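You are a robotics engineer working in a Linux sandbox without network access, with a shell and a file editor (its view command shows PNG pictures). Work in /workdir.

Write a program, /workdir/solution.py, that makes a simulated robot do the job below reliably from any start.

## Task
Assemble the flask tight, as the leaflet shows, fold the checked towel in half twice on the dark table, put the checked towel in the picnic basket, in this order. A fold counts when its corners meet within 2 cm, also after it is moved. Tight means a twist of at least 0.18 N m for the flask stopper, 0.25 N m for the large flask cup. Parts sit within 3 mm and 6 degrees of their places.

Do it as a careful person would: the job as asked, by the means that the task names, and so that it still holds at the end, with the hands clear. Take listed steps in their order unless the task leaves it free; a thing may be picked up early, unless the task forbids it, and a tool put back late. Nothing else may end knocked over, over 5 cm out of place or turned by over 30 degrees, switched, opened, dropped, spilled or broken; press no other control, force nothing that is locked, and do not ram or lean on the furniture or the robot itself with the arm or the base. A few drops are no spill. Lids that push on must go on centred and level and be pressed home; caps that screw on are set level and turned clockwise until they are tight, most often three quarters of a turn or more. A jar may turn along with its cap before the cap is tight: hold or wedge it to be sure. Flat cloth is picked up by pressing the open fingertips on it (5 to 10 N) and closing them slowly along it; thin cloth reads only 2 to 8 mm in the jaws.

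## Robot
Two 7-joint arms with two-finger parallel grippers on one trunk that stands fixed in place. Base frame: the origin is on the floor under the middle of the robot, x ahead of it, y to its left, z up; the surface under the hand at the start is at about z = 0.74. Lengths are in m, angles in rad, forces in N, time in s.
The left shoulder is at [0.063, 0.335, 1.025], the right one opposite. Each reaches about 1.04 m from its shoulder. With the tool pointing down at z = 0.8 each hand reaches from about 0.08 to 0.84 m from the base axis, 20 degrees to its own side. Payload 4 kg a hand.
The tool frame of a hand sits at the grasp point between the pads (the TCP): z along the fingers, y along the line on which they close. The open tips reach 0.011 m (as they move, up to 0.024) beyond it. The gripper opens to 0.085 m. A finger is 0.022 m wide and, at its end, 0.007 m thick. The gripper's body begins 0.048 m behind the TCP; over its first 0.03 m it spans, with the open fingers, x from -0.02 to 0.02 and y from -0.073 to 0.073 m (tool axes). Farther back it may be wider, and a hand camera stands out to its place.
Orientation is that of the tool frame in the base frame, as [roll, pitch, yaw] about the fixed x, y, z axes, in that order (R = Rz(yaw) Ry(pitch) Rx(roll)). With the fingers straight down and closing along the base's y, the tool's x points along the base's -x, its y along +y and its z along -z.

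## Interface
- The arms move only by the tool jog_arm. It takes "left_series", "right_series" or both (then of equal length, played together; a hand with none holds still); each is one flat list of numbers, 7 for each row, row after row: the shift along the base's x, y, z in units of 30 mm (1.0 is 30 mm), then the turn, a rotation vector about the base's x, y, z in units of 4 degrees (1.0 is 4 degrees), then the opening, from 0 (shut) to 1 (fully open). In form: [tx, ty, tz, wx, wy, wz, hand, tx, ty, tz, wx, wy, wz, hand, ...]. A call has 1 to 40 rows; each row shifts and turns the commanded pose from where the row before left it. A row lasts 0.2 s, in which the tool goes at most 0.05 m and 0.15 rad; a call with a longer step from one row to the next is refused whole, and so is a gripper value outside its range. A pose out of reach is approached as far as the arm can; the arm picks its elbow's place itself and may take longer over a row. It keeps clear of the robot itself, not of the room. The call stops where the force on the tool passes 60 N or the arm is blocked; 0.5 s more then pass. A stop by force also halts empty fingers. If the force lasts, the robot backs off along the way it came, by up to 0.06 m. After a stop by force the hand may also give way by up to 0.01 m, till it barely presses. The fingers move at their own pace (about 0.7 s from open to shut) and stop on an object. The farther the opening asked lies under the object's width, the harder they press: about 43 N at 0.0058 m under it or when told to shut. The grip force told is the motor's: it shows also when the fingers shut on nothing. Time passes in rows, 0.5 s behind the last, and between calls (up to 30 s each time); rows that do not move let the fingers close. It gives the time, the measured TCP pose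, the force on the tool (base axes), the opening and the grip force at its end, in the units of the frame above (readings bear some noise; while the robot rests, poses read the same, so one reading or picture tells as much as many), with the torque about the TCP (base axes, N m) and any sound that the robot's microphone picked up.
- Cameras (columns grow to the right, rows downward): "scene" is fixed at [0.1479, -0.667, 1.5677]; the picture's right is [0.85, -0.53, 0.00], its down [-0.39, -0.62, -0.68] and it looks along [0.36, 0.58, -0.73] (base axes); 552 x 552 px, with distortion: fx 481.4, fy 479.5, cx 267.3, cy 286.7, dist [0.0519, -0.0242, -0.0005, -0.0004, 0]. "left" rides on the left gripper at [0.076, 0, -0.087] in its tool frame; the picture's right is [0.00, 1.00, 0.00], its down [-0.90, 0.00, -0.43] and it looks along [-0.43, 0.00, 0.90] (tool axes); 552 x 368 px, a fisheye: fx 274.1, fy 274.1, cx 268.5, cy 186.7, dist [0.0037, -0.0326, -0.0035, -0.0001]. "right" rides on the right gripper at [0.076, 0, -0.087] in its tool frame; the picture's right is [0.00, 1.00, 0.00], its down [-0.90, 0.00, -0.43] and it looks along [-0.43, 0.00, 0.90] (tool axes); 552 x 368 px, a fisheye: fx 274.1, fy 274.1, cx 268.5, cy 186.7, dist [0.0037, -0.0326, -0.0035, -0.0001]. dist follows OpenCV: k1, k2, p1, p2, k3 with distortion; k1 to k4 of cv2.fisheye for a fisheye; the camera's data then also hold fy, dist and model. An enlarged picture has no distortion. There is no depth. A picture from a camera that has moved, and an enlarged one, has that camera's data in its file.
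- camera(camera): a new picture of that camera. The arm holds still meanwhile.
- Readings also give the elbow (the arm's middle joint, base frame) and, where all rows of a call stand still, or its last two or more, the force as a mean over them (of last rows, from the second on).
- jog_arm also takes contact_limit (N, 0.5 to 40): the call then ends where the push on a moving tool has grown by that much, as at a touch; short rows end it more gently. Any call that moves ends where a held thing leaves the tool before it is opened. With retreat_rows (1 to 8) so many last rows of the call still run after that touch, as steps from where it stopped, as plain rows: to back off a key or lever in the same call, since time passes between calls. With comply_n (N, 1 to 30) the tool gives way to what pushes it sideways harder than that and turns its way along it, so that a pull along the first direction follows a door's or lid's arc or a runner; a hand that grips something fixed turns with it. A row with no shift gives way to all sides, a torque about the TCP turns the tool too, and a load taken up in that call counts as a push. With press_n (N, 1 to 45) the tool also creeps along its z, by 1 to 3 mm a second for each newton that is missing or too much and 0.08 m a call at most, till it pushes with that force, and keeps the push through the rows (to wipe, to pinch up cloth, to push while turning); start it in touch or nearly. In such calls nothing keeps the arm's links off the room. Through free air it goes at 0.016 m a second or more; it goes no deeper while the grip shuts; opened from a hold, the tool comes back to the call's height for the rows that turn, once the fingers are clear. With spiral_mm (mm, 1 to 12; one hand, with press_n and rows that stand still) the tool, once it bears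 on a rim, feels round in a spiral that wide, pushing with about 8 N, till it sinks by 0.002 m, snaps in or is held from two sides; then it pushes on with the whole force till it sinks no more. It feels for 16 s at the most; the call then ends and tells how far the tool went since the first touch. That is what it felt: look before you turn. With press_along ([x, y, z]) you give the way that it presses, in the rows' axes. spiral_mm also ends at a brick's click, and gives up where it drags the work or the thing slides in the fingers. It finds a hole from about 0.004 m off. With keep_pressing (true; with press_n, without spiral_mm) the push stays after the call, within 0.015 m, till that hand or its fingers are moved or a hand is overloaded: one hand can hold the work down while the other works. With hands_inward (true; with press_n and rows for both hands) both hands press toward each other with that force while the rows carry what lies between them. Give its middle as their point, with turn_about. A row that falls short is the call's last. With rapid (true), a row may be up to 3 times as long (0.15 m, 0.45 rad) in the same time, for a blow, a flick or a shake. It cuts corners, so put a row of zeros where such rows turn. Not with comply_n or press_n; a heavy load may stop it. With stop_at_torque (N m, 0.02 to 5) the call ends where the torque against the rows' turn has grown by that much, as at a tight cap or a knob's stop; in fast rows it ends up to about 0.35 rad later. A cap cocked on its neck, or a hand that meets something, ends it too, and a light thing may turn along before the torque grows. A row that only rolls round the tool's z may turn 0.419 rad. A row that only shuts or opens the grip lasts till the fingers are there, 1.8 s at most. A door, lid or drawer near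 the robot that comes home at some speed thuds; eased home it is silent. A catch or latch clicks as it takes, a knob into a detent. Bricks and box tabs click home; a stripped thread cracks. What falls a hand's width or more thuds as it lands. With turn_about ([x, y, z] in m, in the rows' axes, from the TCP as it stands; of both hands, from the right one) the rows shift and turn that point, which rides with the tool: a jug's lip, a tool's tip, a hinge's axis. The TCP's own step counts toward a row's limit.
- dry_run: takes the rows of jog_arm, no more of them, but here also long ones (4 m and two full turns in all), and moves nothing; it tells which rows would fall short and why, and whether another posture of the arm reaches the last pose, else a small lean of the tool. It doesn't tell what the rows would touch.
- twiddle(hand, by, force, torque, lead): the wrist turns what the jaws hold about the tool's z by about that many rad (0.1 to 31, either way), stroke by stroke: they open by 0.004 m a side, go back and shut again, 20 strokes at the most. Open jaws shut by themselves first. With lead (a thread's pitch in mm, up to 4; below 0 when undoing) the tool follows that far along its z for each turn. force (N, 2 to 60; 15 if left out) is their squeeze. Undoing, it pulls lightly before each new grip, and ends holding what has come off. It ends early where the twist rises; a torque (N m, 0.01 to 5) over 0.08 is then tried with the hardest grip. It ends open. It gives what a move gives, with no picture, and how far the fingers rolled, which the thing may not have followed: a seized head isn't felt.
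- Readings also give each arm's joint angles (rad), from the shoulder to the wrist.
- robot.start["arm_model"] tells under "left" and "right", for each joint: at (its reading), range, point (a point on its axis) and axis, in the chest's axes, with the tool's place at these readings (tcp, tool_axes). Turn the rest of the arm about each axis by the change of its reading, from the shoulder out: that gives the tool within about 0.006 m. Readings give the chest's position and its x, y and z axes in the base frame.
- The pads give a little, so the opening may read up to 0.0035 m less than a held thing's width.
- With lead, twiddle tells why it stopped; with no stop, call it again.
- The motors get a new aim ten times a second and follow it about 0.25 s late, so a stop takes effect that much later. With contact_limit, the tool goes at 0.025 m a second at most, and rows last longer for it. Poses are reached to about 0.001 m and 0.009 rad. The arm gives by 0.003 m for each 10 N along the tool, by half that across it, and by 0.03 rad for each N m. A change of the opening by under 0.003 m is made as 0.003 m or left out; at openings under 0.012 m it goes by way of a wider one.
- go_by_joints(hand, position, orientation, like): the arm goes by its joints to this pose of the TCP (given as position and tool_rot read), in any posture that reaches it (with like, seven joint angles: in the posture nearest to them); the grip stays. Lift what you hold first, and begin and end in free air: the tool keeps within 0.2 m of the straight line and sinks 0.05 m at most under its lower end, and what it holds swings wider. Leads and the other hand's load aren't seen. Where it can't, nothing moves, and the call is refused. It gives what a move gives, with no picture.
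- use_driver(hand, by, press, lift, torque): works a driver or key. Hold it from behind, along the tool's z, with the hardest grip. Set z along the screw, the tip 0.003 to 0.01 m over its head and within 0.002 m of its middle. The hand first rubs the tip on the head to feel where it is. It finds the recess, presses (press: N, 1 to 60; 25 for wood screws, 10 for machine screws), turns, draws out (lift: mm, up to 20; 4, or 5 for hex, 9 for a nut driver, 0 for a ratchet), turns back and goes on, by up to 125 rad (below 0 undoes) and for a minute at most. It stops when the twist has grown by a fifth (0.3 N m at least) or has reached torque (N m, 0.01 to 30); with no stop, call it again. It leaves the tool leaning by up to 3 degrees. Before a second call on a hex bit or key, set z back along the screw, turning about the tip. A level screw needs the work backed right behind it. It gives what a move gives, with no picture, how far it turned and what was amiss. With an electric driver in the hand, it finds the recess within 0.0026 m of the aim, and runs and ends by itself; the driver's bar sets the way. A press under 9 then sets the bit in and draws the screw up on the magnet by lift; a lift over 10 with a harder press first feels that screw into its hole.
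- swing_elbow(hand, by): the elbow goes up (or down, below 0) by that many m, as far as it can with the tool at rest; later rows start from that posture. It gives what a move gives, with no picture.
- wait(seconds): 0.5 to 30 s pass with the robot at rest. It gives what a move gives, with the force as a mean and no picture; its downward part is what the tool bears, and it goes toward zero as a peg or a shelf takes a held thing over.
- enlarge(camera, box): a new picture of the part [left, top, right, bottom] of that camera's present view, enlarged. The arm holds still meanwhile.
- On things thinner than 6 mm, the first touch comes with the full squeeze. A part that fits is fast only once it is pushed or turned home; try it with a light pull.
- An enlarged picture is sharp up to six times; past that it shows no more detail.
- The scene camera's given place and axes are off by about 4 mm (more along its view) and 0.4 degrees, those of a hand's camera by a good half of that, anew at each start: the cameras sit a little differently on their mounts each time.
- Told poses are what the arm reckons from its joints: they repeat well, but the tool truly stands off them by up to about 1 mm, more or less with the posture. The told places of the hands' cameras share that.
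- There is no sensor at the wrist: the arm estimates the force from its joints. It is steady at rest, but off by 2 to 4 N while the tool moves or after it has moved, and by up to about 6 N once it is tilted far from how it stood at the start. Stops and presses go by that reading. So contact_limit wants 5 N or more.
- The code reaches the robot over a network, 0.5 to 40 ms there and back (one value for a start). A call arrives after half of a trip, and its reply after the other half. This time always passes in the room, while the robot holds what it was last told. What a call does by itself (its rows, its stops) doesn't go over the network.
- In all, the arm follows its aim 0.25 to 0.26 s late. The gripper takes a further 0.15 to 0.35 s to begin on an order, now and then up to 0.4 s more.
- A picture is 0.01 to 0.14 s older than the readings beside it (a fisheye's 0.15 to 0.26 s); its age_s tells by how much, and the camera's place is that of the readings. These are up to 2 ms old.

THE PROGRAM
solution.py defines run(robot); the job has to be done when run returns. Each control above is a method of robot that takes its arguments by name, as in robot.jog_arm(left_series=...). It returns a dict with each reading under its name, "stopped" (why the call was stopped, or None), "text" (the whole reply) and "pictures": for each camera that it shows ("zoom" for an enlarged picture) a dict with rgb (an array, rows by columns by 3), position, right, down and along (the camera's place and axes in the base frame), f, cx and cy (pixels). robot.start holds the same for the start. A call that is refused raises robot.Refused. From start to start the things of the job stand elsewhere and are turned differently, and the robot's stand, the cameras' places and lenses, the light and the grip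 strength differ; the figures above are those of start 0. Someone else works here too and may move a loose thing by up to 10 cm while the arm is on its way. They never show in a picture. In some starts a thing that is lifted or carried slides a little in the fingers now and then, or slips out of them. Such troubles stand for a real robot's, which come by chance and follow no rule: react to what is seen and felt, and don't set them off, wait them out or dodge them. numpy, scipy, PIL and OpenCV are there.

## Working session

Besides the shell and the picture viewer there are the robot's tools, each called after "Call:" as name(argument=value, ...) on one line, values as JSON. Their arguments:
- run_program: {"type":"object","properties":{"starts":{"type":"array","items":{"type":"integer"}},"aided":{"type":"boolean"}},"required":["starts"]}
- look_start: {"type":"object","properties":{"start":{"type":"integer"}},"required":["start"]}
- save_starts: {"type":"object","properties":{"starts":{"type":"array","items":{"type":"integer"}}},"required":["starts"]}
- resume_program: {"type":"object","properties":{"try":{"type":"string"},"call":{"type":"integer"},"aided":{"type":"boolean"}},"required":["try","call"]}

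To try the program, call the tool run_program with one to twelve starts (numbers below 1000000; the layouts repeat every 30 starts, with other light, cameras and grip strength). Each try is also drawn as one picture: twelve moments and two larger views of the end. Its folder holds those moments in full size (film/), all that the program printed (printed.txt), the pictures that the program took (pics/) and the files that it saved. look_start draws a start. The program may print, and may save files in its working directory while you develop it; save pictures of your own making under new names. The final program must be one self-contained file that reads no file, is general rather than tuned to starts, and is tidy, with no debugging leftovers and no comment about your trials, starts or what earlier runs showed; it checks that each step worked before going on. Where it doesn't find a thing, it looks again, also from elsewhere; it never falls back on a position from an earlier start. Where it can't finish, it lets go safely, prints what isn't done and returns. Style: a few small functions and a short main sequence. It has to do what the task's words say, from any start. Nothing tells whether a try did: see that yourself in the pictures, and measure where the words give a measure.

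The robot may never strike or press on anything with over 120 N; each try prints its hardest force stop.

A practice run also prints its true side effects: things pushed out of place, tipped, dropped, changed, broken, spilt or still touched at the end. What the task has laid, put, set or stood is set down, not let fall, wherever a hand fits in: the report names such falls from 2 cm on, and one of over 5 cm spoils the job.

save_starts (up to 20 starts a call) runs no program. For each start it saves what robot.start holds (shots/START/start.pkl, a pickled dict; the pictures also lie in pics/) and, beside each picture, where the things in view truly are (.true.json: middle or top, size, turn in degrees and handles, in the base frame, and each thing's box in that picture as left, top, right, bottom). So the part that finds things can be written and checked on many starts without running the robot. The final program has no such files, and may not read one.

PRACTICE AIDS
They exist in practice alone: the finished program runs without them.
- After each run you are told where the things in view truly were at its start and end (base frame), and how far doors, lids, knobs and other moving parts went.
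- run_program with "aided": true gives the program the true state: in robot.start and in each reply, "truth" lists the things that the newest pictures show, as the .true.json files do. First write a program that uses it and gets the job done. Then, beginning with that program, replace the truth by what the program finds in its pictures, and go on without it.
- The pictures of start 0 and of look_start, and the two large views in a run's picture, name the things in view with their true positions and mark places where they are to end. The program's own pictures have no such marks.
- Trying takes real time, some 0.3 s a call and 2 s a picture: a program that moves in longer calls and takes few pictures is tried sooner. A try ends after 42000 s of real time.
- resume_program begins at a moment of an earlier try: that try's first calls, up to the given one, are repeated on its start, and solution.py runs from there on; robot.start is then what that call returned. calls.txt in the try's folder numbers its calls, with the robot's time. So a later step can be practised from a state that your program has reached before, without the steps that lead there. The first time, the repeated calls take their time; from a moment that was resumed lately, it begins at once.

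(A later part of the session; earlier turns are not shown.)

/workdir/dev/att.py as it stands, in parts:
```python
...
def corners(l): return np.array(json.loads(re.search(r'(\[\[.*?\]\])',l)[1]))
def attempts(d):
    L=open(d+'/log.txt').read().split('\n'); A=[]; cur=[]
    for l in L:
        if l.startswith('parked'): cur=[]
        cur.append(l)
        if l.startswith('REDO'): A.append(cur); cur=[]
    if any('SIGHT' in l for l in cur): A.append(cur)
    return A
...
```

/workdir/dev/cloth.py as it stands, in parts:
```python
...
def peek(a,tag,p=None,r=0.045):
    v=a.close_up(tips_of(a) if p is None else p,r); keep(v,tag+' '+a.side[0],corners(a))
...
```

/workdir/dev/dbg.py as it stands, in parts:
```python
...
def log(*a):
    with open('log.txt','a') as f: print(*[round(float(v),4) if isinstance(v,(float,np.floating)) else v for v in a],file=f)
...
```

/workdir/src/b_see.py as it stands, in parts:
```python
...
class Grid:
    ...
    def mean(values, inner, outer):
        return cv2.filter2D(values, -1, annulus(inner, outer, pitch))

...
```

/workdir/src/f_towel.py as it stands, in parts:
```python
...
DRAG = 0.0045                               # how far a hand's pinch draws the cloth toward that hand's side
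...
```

```bash
cd /workdir && cat dev/layers.py; grep -A32 "SIGHT 25 " runs/078_start77/log.txt | cut -c1-190; grep "^zone" runs/078_start*/log.txt | cut -c1-215
```

```text
import glob,sys,re,json,numpy as np
# corners as T1 (near-left), T2 (far-left), B2 (far-right), B1 (near-right), relative to their mean
def cs(l): return np.array(json.loads(re.search(r'\[\[.*\]\]',l)[0]))
for run in sys.argv[1:]:
  for d in sorted(glob.glob(f'/workdir/runs/{run}_start*'),key=lambda d:int(d.split('start')[1])):
    L=[l for l in open(d+'/log.txt').read().split('\n')]; R=[i for i,l in enumerate(L) if l.startswith('RESULT') and '[[' in l]
    if len(R)<2: continue
    S=[l for l in L[:R[0]] if l.startswith('SIGHT')]; c=cs(S[-2]); o=np.argsort(-c[:,1]); l=sorted(o[:2],key=lambda i:c[i,0]); r=sorted(o[2:],key=lambda i:-c[i,0]); o=l+r
    f1=cs(L[R[0]])[o]; out='%s %s z0 %2d %2d F1 L%3d%3d z%2d R%3d%3d z%2d'%(run,d.split('start')[1],c[o[0],2],c[o[3],2],*(f1[0]-f1[1])[:2],f1[0,2],*(f1[3]-f1[2])[:2],f1[3,2])
    cl=[x.split() for x in L[R[0]:R[1]] if 'clamped l' in x]; out+=' g %s %s'%(cl[0][2][:3],cl[0][4][:3]) if cl else ''
    for k in (1,-1):
        if k==-1 and (len(R)<4 or run=='069'): continue
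        c=cs(L[R[k]])[o].astype(float); c[:,2]-=c[:,2].min()
        if k==-1: c[:,:2]*=-1
        g=np.linalg.norm(c[:,None]-c,axis=-1).max(); m=c.mean(0)*[1,1,0]; c-=m
        out+=' | %3.0f '%g+' '.join('%3.0f%4.0f%3.0f,'%tuple(p) for p in c)
    print(out)
SIGHT 25 size [160. 434.] area 0.500 miss [4, 6, 1, 0] t 1791.2 real 5268 [[420,-219,1],[421,217,4],[416,216,4],[416,-212,4]] open 0.5 
RESULT t 1791.2 real 5269 [[420,-219,1],[421,217,4],[416,216,4],[416,-212,4]] open 0.5 
   max gap xy 436 xyz 436 pairs [9, 5, 436, 428]
    fits [0.0035 0.004 ] 1.0001
    lifted 46 l 6.1/7
    clamped l 6.1/6 r 4.5/21
   turned t 1835.1 real 5530 [[505,-118,44],[506,-107,42],[479,-126,52],[515,-123,56]] open 0.06 
     [array([498.,  47., 221.]), array([501., -40., 228.])]
elbow reset right [-0.276  0.426 -1.014  1.438  0.36   1.477 -0.731]
SIGHT 26 size [217. 158.] area 0.244 miss [4, 6, 5, 4] t 1857.4 real 5613 [[326,-73,6],[322,-66,9],[325,-71,10],[333,-73,3]] open 0.26 
RESULT t 1857.4 real 5614 [[326,-73,6],[322,-66,9],[325,-71,10],[333,-73,3]] open 0.26 
   max gap xy 13 xyz 14 pairs [8, 6, 9, 11]
    fits [0.     0.0012] 0.9662
    drift 0.9949 -13 0
   pushed 28 t 1864.9 real 5633 [[314,-73,6],[310,-66,8],[313,-71,10],[321,-74,3]] open 0.25 
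    drift 0.994 -28 0
   pushed 0 t 1866.8 real 5643 [[286,-73,6],[282,-67,8],[285,-71,10],[293,-74,3]] open 0.25 
    drift 0.9923 -31 0
   pushed -31 t 1868.7 real 5655 [[256,-74,5],[251,-67,8],[254,-72,9],[263,-75,3]] open 0.24 
    clamped r 4.5/22
   lifted t 1896.6 real 5718 [[365,-70,295],[365,-63,299],[392,-68,302],[361,-72,279]] open 0.06 
basket [ 0.4685 -0.488   0.0416] [ 0.4709 -0.4882  0.0671] [ 0.0043  0.1744 -0.0125  0.166 ]
RESULT t 1908.3 real 5787 [[530,-408,38],[529,-412,42],[521,-407,48],[527,-406,20]] open 0.23 
   max gap xy 9 xyz 29 pairs [18, 11, 6, 29]
elbow reset right [-1.14   0.525 -1.244  1.428  0.492  1.534 -0.075]
SIGHT 27 size [237. 160.] area 0.247 miss [1, 3, 5, -1] t 1922.9 real 5812 [[544,-403,8],[545,-407,13],[541,-402,15],[532,-404,7]] open 0.26 
    inside 1.0
RESULT t 1922.9 real 5813 [[544,-403,8],[545,-407,13],[541,-402,15],[532,-404,7]] open 0.26 
   max gap xy 13 xyz 15 pairs [12, 7, 6, 12]
    fits [0.0196 0.0039] 0.9783
runs/078_start60/log.txt:zone Zone(far=np.float64(0.7310000000000005), y=np.float64(0.0017909167972640638)) 0.372 0.885 (array([ 0.5554, -0.3832]), np.float64(-0.1283601493748559)) true Zone(far=0.737, y=0.002000000
runs/078_start61/log.txt:zone Zone(far=np.float64(0.6360000000000005), y=np.float64(-0.0950000000000279)) 0.27 0.785 (array([ 0.501 , -0.6925]), np.float64(0.0)) true Zone(far=0.637, y=-0.02999999999999997) [0.53, 0
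runs/078_start65/log.txt:zone Zone(far=np.float64(0.6890000000000002), y=np.float64(0.03774369157544588)) 0.322 0.835 (array([ 0.5807, -0.3473]), np.float64(-0.09296741998744007)) true Zone(far=0.6869999999999999, y
runs/078_start70/log.txt:zone Zone(far=np.float64(0.6210000000000004), y=np.float64(0.14168675765458177)) 0.322 0.84 (array([ 0.6124, -0.2433]), np.float64(0.052393846705900776)) true Zone(far=0.6315, y=0.1440000000
runs/078_start77/log.txt:zone Zone(far=np.float64(0.6360000000000005), y=0) 0.275 0.785 (array([ 0.4446, -0.4897]), np.float64(0.07304473533431846)) true Zone(far=0.637, y=0.0) [0.53, 0.36] [0.441, -0.488, -86.0]
runs/078_start79/log.txt:zone Zone(far=np.float64(0.5860000000000004), y=0) 0.268 0.785 (array([ 0.5375, -0.4215]), np.float64(0.06210776476526893)) true Zone(far=0.5895, y=0.0) [0.53, 0.36] [0.537, -0.42, -86.0]
runs/078_start81/log.txt:zone Zone(far=np.float64(0.6860000000000005), y=np.float64(-0.18500000000002598)) 0.32 0.835 (array([ 0.531 , -0.8535]), np.float64(4.4397424831572565e-05)) true Zone(far=0.6865, y=-0.18) [0
runs/078_start82/log.txt:zone Zone(far=np.float64(0.7610000000000006), y=0) 0.42 0.925 (array([ 0.5918, -0.4545]), np.float64(-0.09138190517241582)) true Zone(far=0.787, y=0.0) [0.68, 0.31] [0.592, -0.452, -95.0]
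runs/078_start87/log.txt:zone Zone(far=np.float64(0.6860000000000005), y=0) 0.372 0.89 (array([ 0.5484, -0.4037]), np.float64(-0.10351556804290876)) true Zone(far=0.6905, y=0.0) [0.63, 0.46] [0.547, -0.406, -96.0]
```

```bash
cd /workdir && cat > dev/lay2.py <<'E'
import sys,re,glob,numpy as np; sys.path.insert(0,'/workdir/dev'); from att import *
# flat corners -> after F1 -> after F2; order: L-near, L-far, R-far, R-near (as the towel lay flat); offsets from their mean
for run in sys.argv[1:]:
  for d in sorted(glob.glob('runs/%s_start*'%run)):
    for k,a in enumerate(attempts(d)):
        R=[i for i,l in enumerate(a) if l.startswith('RESULT') and '[[' in l]
        if len(R)<2: continue
        S=[l for l in a[:R[0]] if l.startswith('SIGHT')]; c=corners(S[-2]); o=np.argsort(-c[:,1]); o=sorted(o[:2],key=lambda i:c[i,0])+sorted(o[2:],key=lambda i:-c[i,0])
        f1=corners(a[R[0]])[o]; f2=corners(a[R[1]])[o].astype(float); tu=[l for l in a[R[0]:R[1]] if 'turned' in l]
        out='%s.%d z0 %2d %2d F1 L%3d%3d R%3d%3d w%3d'%(d[-2:],k,c[o[0],2],c[o[3],2],*(f1[0]-f1[1])[:2],*(f1[3]-f1[2])[:2],f1[:2,1].mean()-f1[2:,1].mean())
        if tu and '[[' in tu[0]:
            t=corners(tu[0])[o].astype(float); out+=' | hang z '+' '.join('%3.0f'%v for v in t[:,2]-t[:,2].mean())+' y '+' '.join('%3.0f'%v for v in t[:,1]-t[:,1].mean())
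        g=gap(f2)[1]; f2[:,:2]-=f2[:,:2].mean(0)
        print(out,'| %2.0f'%g,' '.join('%3.0f%4.0f%3.0f,'%tuple(p) for p in f2))
E
python3 dev/lay2.py 074 078
```

```text
40.0 z0 11  1 F1 L -3 -5 R -6 -1 w433 | hang z  12  -2  -7  -2 y   8   0   2 -10 | 18   7  -3 15,  -1  -2  1,  -4   3  2,  -2   1  1,
41.0 z0  1 14 F1 L -5  2 R -1  2 w436 | hang z   5   2 -12   4 y -13  -2  11   3 | 17   0  -5  3,  -2  -4  3,  -6  10  1,   8  -0  1,
42.0 z0  1  5 F1 L -4 -6 R -2 -3 w433 | hang z   2  -5   0   2 y   5   2   0  -7 | 10  -1  -2  4,  -3  -3  1,   0   6  4,   3  -1  1,
45.0 z0  1  1 F1 L -5 -3 R -8 -6 w434 | hang z   2  -2  -2   3 y  -2  -5  11  -4 | 14  -1  -1 14,  -3  -2 13,  -3   7  7,   6  -3  2,
48.0 z0  1  1 F1 L -4 -1 R-11-11 w428 | hang z  26 -19 -19  13 y -54  44  51 -42 | 135  28 -67  2, -23  58 10, -19  53 11,  15 -43  6,
49.0 z0  1  1 F1 L -3  0 R -3  2 w433 | hang z   8   4 -10  -2 y  -8  -2   7   3 | 21   3  -8  5,   1  -6  1,  -8  10  1,   3   4  1,
50.0 z0  1 15 F1 L -4  1 R -4  7 w434 | hang z   3  -7  -6  11 y -10   6   6  -2 | 12  -3  -4  4,  -3  -3  2,  -1   8  5,   6  -1  1,
52.0 z0  1  1 F1 L -5 -5 R -6 -1 w435 | hang z  -1  -4  -5  11 y   0 -16  16  -0 | 32  -8  -8  7,  -9 -13  1,  -1  18  1,  17   2  1,
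60.0 z0  1  5 F1 L -7  1 R -3 -2 w435 | hang z   0  -4  -0   4 y   9  12  -4 -16 | 31  -6   9  9,  -5  14  8,   3  -8  1,   7 -14  1,
60.1 z0  1  1 F1 L -6 -5 R -4  0 w434 | hang z  25   4 -25  -3 y   1   7   8 -15 | 42  20   4  5,   4   6 12, -22   4  1,  -2 -15  3,
60.2 z0  1  1 F1 L -6 -1 R -5  5 w428 | hang z  16   4 -22   1 y   9  10  -4 -15 | 32  12   4 10,  10   6  9, -19  -0  7,  -2 -10  4,
60.3 z0  1  3 F1 L -6 -5 R-18-16 w427 | hang z   6 -12   1   6 y  -1  -5  20 -14 | 39   3  -6  8, -12  -4  1,   1  24  1,   8 -14  3,
61.0 z0  8 18 F1 L -1 -2 R  4  4 w429 | hang z  -1   0  -5   5 y   5 -14  10  -2 | 30   4   7  1,   2 -17 10,  -6   7 18,   0   2 30,
61.1 z0  1  1 F1 L -5-12 R-10-15 w424 | hang z  19   7 -11 -15 y  17  17 -23 -10 | 57  15  21  8,   9  23 13, -10 -30 16, -14 -15  8,
61.2 z0  1  1 F1 L -4 -7 R-15-18 w425 | hang z   6  -6   3  -4 y  13   8 -16  -5 | 31   4   8  5,   1  12 12,   4 -19 10,  -9  -2  5,
65.0 z0  1  4 F1 L -8 -3 R -4  1 w431 | hang z   1  -8   0   7 y   5   7  -4  -7 | 18  -3   4  4,  -6   5  1,   1  -4  2,   9  -5  1,
65.2 z0  1  1 F1 L -4 -1 R -4 -2 w437 | hang z  18  13 -17 -13 y   1   5  -2  -5 | 30  13   2  9,  13   6  8, -16  -0  4,  -9  -8  9,
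65.4 z0  9  7 F1 L -5 -2 R -7  2 w433 | hang z  22  12 -24 -10 y  -2   2  12 -12 | 46  18  -2 17,  12   1  9, -23  11  1,  -7 -10  1,
65.5 z0  1  3 F1 L -8 -2 R -2  0 w435 | hang z  15  15 -17 -12 y   4   6  -4  -5 | 27  11   5 15,  12   6 13, -13  -2 12,  -9  -9  6,
65.6 z0  6 13 F1 L -9  3 R -5  9 w431 | hang z  16   8 -22  -2 y  -8  10  -1  -0 | 26   9   1 18,  10   5  6, -15  -2 11,  -5  -3  1,
65.7 z0  6  1 F1 L -4-12 R -4 -5 w432 | hang z  18  -8  -4  -6 y   7   8  -4 -10 | 25  12   7 16,  -7   9 10,  -3  -7  4,  -2  -9  2,
70.0 z0  1 -2 F1 L -4 -2 R -5 -1 w435 | hang z   2  -0  -5   4 y  -6   5  -5   7 | 23  -8  -2  4,  -8   2  1,   0  -0  3,  15   0  1,
70.1 z0  0 -12 F1 L -2  4 R-39 12 w432 | hang z   6   2 -15   7 y  15  14   1 -29 | 50   3  12  7,   1  16  6, -14   4  2,  11 -32  8,
70.3 z0 -4 -14 F1 L -5  6 R-40  7 w433 | hang z  11   9 -21   0 y   8  11   9 -27 | 46   3   9 11,   6  12 11, -16   9  4,   7 -31  7,
70.4 z0 11 -11 F1 L -2  4 R -5  2 w434 | hang z   2  -0  -6   4 y -10  14  -2  -0 | 22  -6   2 17,  -3   4  3,  -1  -2  4,   9  -6  3,
77.0 z0  1  1 F1 L -2 -6 R-10-24 w425 | hang z  -0  -8  10  -2 y  -0  -0   5  -4 | 23  -3   0 10,  -5  -2  7,   7  12  2,   2 -10  5,
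77.1 z0  2  9 F1 L-17  8 R -4  7 w428 | hang z   2   1  -5   3 y  -8  24  -6  -8 | 28  -7  -2 18,   4  18  4,  -1  -9 11,   4  -7  2,
77.2 z0  2  1 F1 L -5 -1 R -4  7 w432 | hang z   4  -6  -4   8 y  -8  12   0  -4 | 14  -2  -0 10,  -4   5  9,  -0  -2  6,   6  -2  3,
79.3 z0  1 10 F1 L -4 -2 R 12 14 w428 | hang z  10   1 -29  17 y  -6   2  12  -7 | 46   4  -4  5,   3  -2  1, -20  19  1,  12 -14  1,
79.4 z0  1  7 F1 L -5  4 R -3  9 w431 | hang z   3  -7  -7  10 y  -2   8  -4  -0 | 17  -4  -3  3,  -5   1  2,  -4  -1  1,  12   3  1,
79.7 z0 -4 -2 F1 L  0 11 R-24 25 w429 | hang z  -4 -10 -10  22 y   2  22  -6 -18 | 52  -8   3  1, -10  18  2,  -6   0  1,  25 -21  1,
81.0 z0  1  1 F1 L -8 -1 R -1  3 w434 | hang z  18 -11 -10   2 y  12  -6  -4  -0 | 33  17  14  5,  -8  -8  3,  -8  -4  5,  -1  -2  4,
82.0 z0  4 13 F1 L -6  3 R -2  6 w433 | hang z   5  -7  -1   4 y  13  21 -17 -17 | 39  -1  14 10,  -5  20  7,   1 -16  1,   6 -18  1,
82.1 z0  3  1 F1 L -6 -2 R -5  3 w431 | hang z   6  -2 -16  10 y   3   5   3 -11 | 31   8   7 11,  -6   8 10, -12   1  1,  10 -17  5,
82.2 z0  1  1 F1 L  2 -6 R -6 -1 w429 | hang z   3  -3  -7   7 y  -1  -7  15  -8 | 21  -2   4 10,  -4  -3  8,  -4   6  2,  10  -8  1,
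82.3 z0 12  6 F1 L  5-11 R -8 -5 w427 | hang z   8 -10  -8  10 y  -0  -0  13 -12 | 27   9   3 20, -10  -0  8,  -9   9  2,   9 -11  3,
82.5 z0  3  1 F1 L -2  2 R  6  4 w429 | hang z  24 -18  -9   2 y -12  28 -16  -2 | 55  19 -10 10, -17  31  8,  -8 -14  3,   6  -6  2,
82.6 z0  6  7 F1 L -7 -8 R 10-11 w433 | hang z  20  -6  -6  -8 y  -8   0   4   3 | 19   7  -2 15, -10   3  8,   1   2  3,   2  -2  1,
82.7 z0  8  7 F1 L -6 -6 R -4 -6 w428 | hang z  14 -16 -11  14 y  -9   8  14 -13 | 34   8  -5 14, -12   6 11, -10  10  7,  16 -11  1,
87.2 z0  2 15 F1 L-11 11 R  2  5 w429 | hang z  10  -2 -14   4 y -10   6   0   2 | 29  -6   2 21,  -2   8  3,  -6  -2  2,  14  -8  1,
87.7 z0  1  9 F1 L  1 -3 R  0  4 w432 | hang z   3  -2  -4   2 y  -5   8  -5   1 | 13  -3   3 10,  -4   1  1,   2  -2  3,   5  -3  1,
```

```bash
cd /workdir && cat dev/sheet.py; cat dev/big.py; python3 dev/sheet.py 078 60:19,27 65:30,48,58 87:73,83,93 77:7,18 82:27,80
```

```text
import sys,cv2,numpy as np,glob
# usage: sheet.py RUN start:sights ...   e.g. 058 0:3,4,10
ims=[]
for a in sys.argv[2:]:
    s,ks=a.split(':')
    for k in ks.split(','):
        im=cv2.imread(glob.glob(f'/workdir/runs/{sys.argv[1]}*_start{s}/sight{k}.png')[0]); o=np.zeros((220,300,3),np.uint8); o[:im.shape[0],:im.shape[1]]=im; cv2.putText(o,f'{s}:{k}',(2,12),0,0.45,(255,255,0),1); ims.append(o)
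ims+=[ims[0]*0]*(-len(ims)%4)
cv2.imwrite('/tmp/m.png',np.vstack([np.hstack(ims[i:i+4]) for i in range(0,len(ims),4)]))
import sys,pickle,cv2,numpy as np,glob
sys.path.insert(0,'/workdir'); import solution as S
ims=[]
for a in sys.argv[2:]:
    s,ks=a.split(':')
    for k in ks.split(','):
        views,c,lay,zone=pickle.load(open(glob.glob(f'/workdir/runs/{sys.argv[1]}*_start{s}/sight{k}.pkl')[0],'rb'))
        m=c.mean(0); g=S.Grid(m[:2]-[0.2,0.28],m[:2]+[0.2,0.28],0.001); P=g.level(0.003)
        im=np.where((g.xy[...,1]>m[1])[...,None],S.sample(views[0],P),S.sample(views[1],P))[::-1,::-1,::-1].astype(np.uint8).copy()[:400,:560]
        cv2.putText(im,f'{s}:{k}',(2,12),0,0.45,(255,255,0),1); ims.append(im)
ims+=[ims[0]*0]*(-len(ims)%2)
cv2.imwrite('/tmp/m.png',np.vstack([np.hstack(ims[i:i+2]) for i in range(0,len(ims),2)]))
```

View /tmp/m.png

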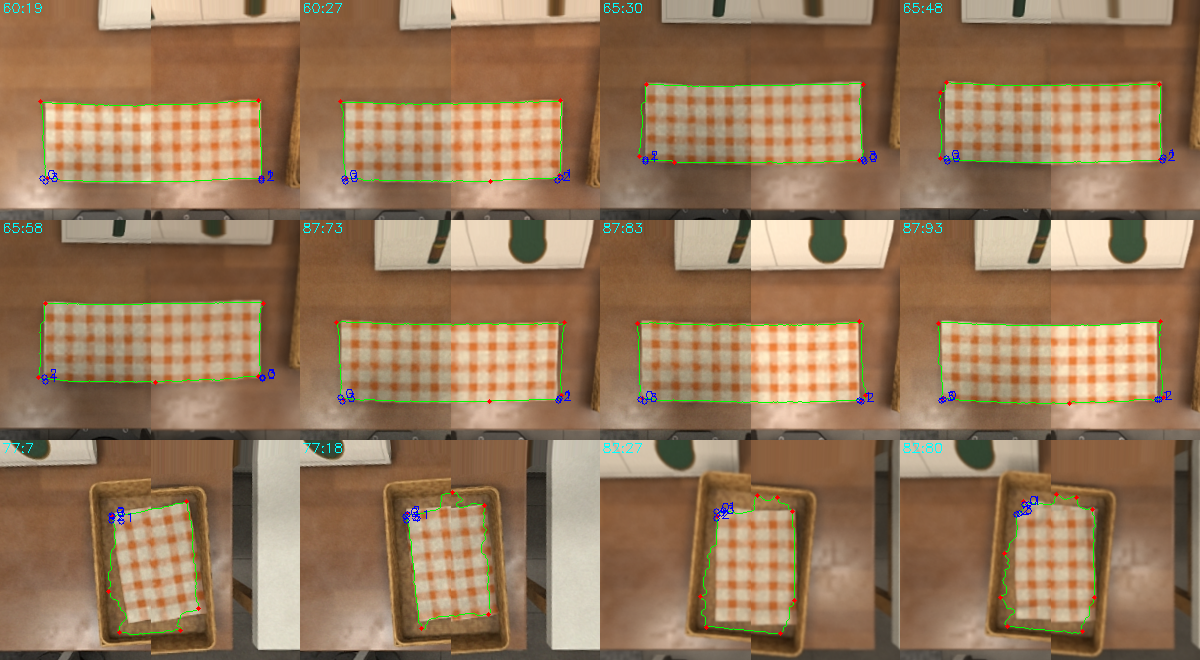

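```bash
cd /workdir && python3 - <<'E'
import cv2,numpy as np,sys
sys.path.insert(0,'dev'); from att import *
tiles=[]
for s,ks in ((82,(0,1,3,5,7)),(65,(0,2,5)),(87,(2,7)),(60,(0,1))):
    im=cv2.imread(f'runs/078_start{s}/peek.png'); T=[im[r:r+300,c:c+300] for r in range(0,im.shape[0],300) for c in range(0,1200,300)]
    ref=T[0][:18,:55]; mask=lambda t:(t[:18,:55,1]>200)&(t[:18,:55,0]<60)&(t[:18,:55,2]<60)
    idx=[i for i,t in enumerate(T) if (mask(t)==mask(T[0])).mean()>0.985]
    A=[k for k,a in enumerate(attempts(f'runs/078_start{s}')) if any('clamped l' in l for l in a)]
    print(s,idx,A)
    for k in ks:
        t=T[idx[A.index(k)]].copy(); cv2.putText(t,f'{s}.{k}',(3,290),0,0.7,(0,255,255),2); tiles.append(t)
cv2.imwrite('/tmp/m.png',np.vstack([np.hstack(tiles[i:i+4]) for i in range(0,12,4)]))
E
```

```text
82 [0, 3, 6, 14, 22, 25, 33] [0, 1, 2, 3, 5, 6, 7]
65 [0, 8, 11, 12, 15, 18, 21] [0, 2, 3, 4, 5, 6, 7]
87 [0, 1, 6, 7] [0, 2, 4, 7]
60 [0, 3, 6, 9] [0, 1, 2, 3]
```

View /tmp/m.png

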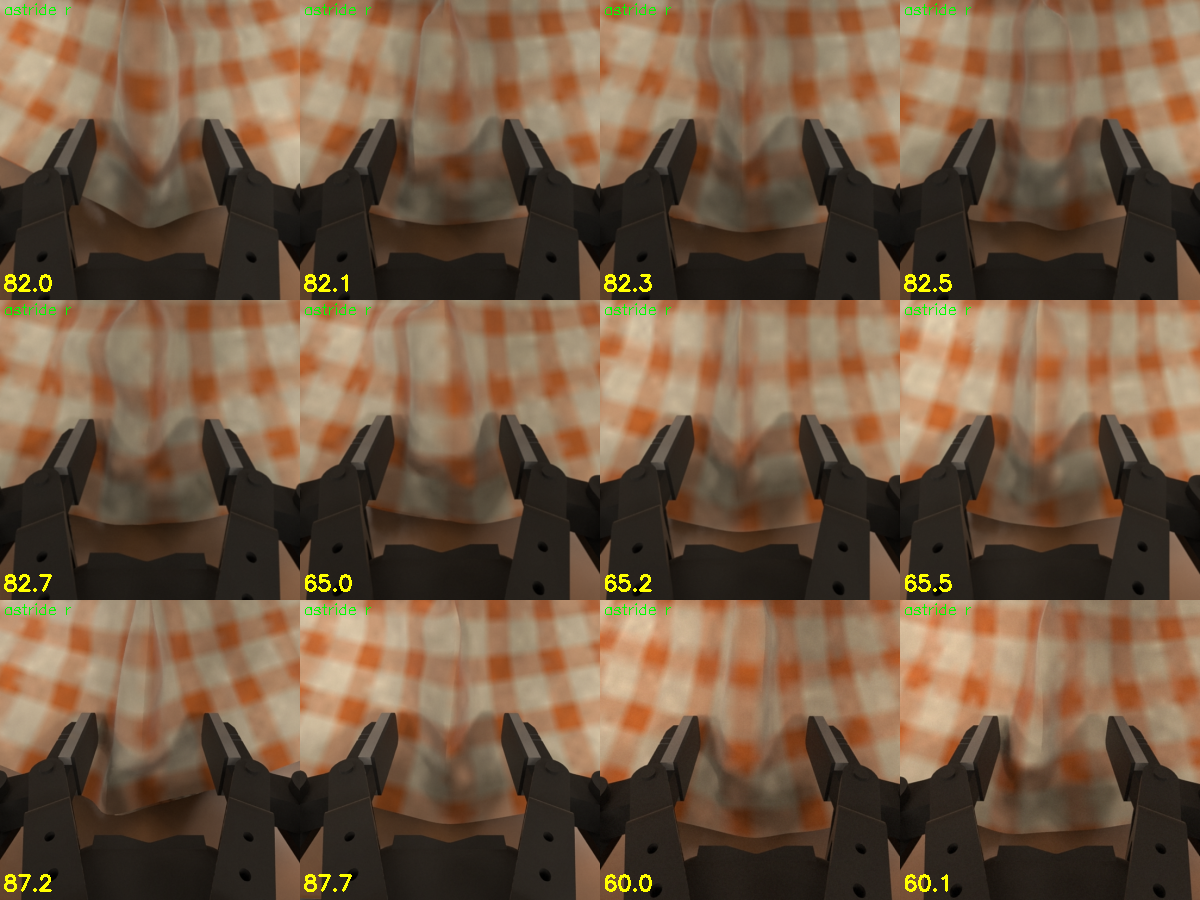

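```bash
cd /workdir
grep -v "^ *>" runs/078_start89/log.txt | grep "over seat\|mounted\|MISHAP\|picked\|spiral\|slip\|calib" | cut -c1-130 | head -32; python3 - <<'E'
import glob,re,collections,numpy as np
T=collections.defaultdict(list);F=collections.defaultdict(list);O=collections.defaultdict(list)
for f in glob.glob('/workdir/runs/07[5-8]_*/log.txt')+glob.glob('/workdir/runs/058_*/log.txt'):
    last=None
    for l in open(f):
        m=re.match(r'measure (.*?) (0\.\d+) .* c ([\d.]+) u ([\d.]+) r ([\d.]+) true \(array\(\[\s*([-\d.]+)\s*,\s*([-\d.]+)\s*\]\), (\d+)',l)
        if m: (T if np.hypot(float(m[6]),float(m[7]))<7 and int(m[8])<8 else F)[m[1]+m[2]].append([float(m[k]) for k in (3,4,5)])
        if 'picked' in l: last=re.search(r'picked (.*?) [lr] t',l)[1]
        if l.startswith('over seat'): O[last].append(round(1000*float(l.split()[2]),1))
for k in T:
    t=np.array(T[k]); f=np.array(F.get(k,[[0,0,0]])); print(k,len(t),'c',np.sort(t[:,0])[:3].round(2),'u',t[:,1].max().round(2),'| false',len(f),'c',np.sort(f[:,0])[-3:].round(2))
for k in O: print(k,np.percentile(O[k],[0,50]),np.sort(O[k])[-6:])
E
```

```text
  picked tea flask l t 88.8 [ 0.5392 -0.0518  0.8959] [-0.45  0.    0.  ] F [-0.6, 0.3, 0.0] T [-0.05, -0.2, 0.1] op 0.0468 33.4
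calibrate [ 0.4443  0.2934 -0.0012 -0.002 ] [0.0002]
  picked cork sleeve l t 127.0 [0.5829 0.0688 0.8105] [-0.45  0.    0.  ] F [-1.2, 2.4, -0.1] T [-0.24, -0.29, -0.16] op 0.0605 33
slip [ 0.  -0.3]
over seat -0.0011 True
mounted cork sleeve 148.2
  picked grip band r t 176.2 [0.2824 0.2219 0.7667] [1.2 0.  0. ] F [0.1, 0.2, -0.7] T [-0.07, -0.12, 0.0] op 0.0601 33.4
  picked grip band l t 208.1 [0.3241 0.3109 0.7665] [-1.2  0.   0. ] F [-1.1, 0.9, -0.9] T [-0.28, -0.21, -0.04] op 0.0601 33.7
slip [0.3 0. ]
over seat -0.0002 True
mounted grip band 227.7
  picked shoulder ring l t 240.5 [0.5729 0.209  0.7613] [-0.3  0.   0. ] F [-0.4, 1.5, 1.0] T [-0.15, -0.06, -0.07] op 0.0562 33.8
MISHAP the left arm was stopped on its way
  picked shoulder ring l t 274.8 [0.575  0.2092 0.7607] [-0.3  0.   0. ] F [-1.4, 1.0, -1.4] T [-0.15, -0.39, -0.17] op 0.0562 33.
slip [0. 0.]
over seat -0.0071 True
mounted shoulder ring 292.5
  picked leaf infuser l t 308.3 [0.4803 0.1014 0.8084] [-0.45  0.    0.  ] F [-1.3, 1.1, -1.8] T [-0.07, -0.32, -0.16] op 0.0347 3
slip [0. 0.]
over seat 0.0003 True
mounted leaf infuser 326.6
  picked stopper seal l t 343.9 [ 0.4879 -0.1786  0.7681] [-0.9  0.   0. ] F [0.9, 2.0, -0.9] T [-0.25, 0.1, -0.18] op 0.0347 34.0
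slip [ 0.3 -0.3]
over seat 0.0012 True
mounted stopper seal 361.0
  picked flask stopper l t 379.8 [0.6526 0.1428 0.7751] [-1.2  0.   0. ] F [-0.7, 1.1, 1.1] T [-0.07, -0.23, -0.1] op 0.0343 34.1
slip [0.6 0. ]
over seat 0.0055 True
  spiral l t 409.4 [0.4441 0.2899 0.956 ] [-0.11  0.01  0.01] F [0.2, 2.0, 8.9] T [-0.2, -0.42, 0.02] op 0.0343 33.5
over seat 0.0049 True
MISHAP the flask stopper did not go on
  picked flask stopper l t 438.7 [0.489  0.1899 0.7752] [-0.3  0.   0. ] F [-2.9, 2.0, -1.1] T [-0.37, -0.47, -0.04] op 0.0343 33.
tea flask0.162 309 c [0.34 0.44 0.45] u 0.61 | false 36 c [0.15 0.16 1.49]
cork sleeve0.06 40 c [0.33 0.41 0.42] u 0.41 | false 3 c [0.04 0.06 0.07]
grip band0.018 49 c [0.06 0.39 0.4 ] u 0.87 | false 5 c [0.04 0.05 0.06]
shoulder ring0.01 38 c [0.43 0.48 0.49] u 0.52 | false 2 c [0.02 0.04]
leaf infuser0.05 41 c [0.8  0.81 0.85] u 0.28 | false 3 c [0.05 0.13 0.2 ]
stopper seal0.012 34 c [0.8  0.85 0.86] u 0.28 | false 1 c [0]
tea flask0.17 33 c [0.63 0.71 0.78] u 0.22 | false 1 c [0]
flask stopper0.023 38 c [0.53 0.62 0.66] u 0.38 | false 1 c [0]
tea flask0.179 37 c [1.13 1.24 1.31] u 0.26 | false 1 c [0]
small flask cup0.048 33 c [1.35 1.37 1.39] u 0.23 | false 16 c [0.09 0.1  0.11]
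tea flask0.193 30 c [1.55 1.77 2.  ] u 0.25 | false 1 c [0]
large flask cup0.062 38 c [0.23 0.23 0.24] u 0.35 | false 5 c [0.06 0.34 0.34]
tea flask0.198 29 c [1.03 1.15 1.21] u 0.21 | false 1 c [1.06]
tea flask0.202 57 c [0.32 0.38 0.39] u 0.32 | false 1 c [0]
cork sleeve [-1.7 -1.1] [-0.6 -0.6 -0.6 -0.6 -0.5  2.2]
grip band [-0.9  0.1] [ 0.9  0.9  0.9  1.5 38.5 42.4]
shoulder ring [-7.1  -0.55] [ 0.3  0.6  0.7  0.9  1.9 16.5]
leaf infuser [-3.5  -0.25] [0.4 0.5 0.5 0.6 2.2 2.2]
stopper seal [-2.9  0.3] [1.2 1.3 1.6 1.7 1.9 2.5]
flask stopper [-5.7  0.2] [1.4 1.6 3.1 3.2 4.9 5.5]
small flask cup [-0.7   0.05] [0.4 0.5 0.8 1.1 1.2 2.3]
large flask cup [-7.3 -0.2] [0.5 0.5 0.6 0.7 1.1 6.6]
```

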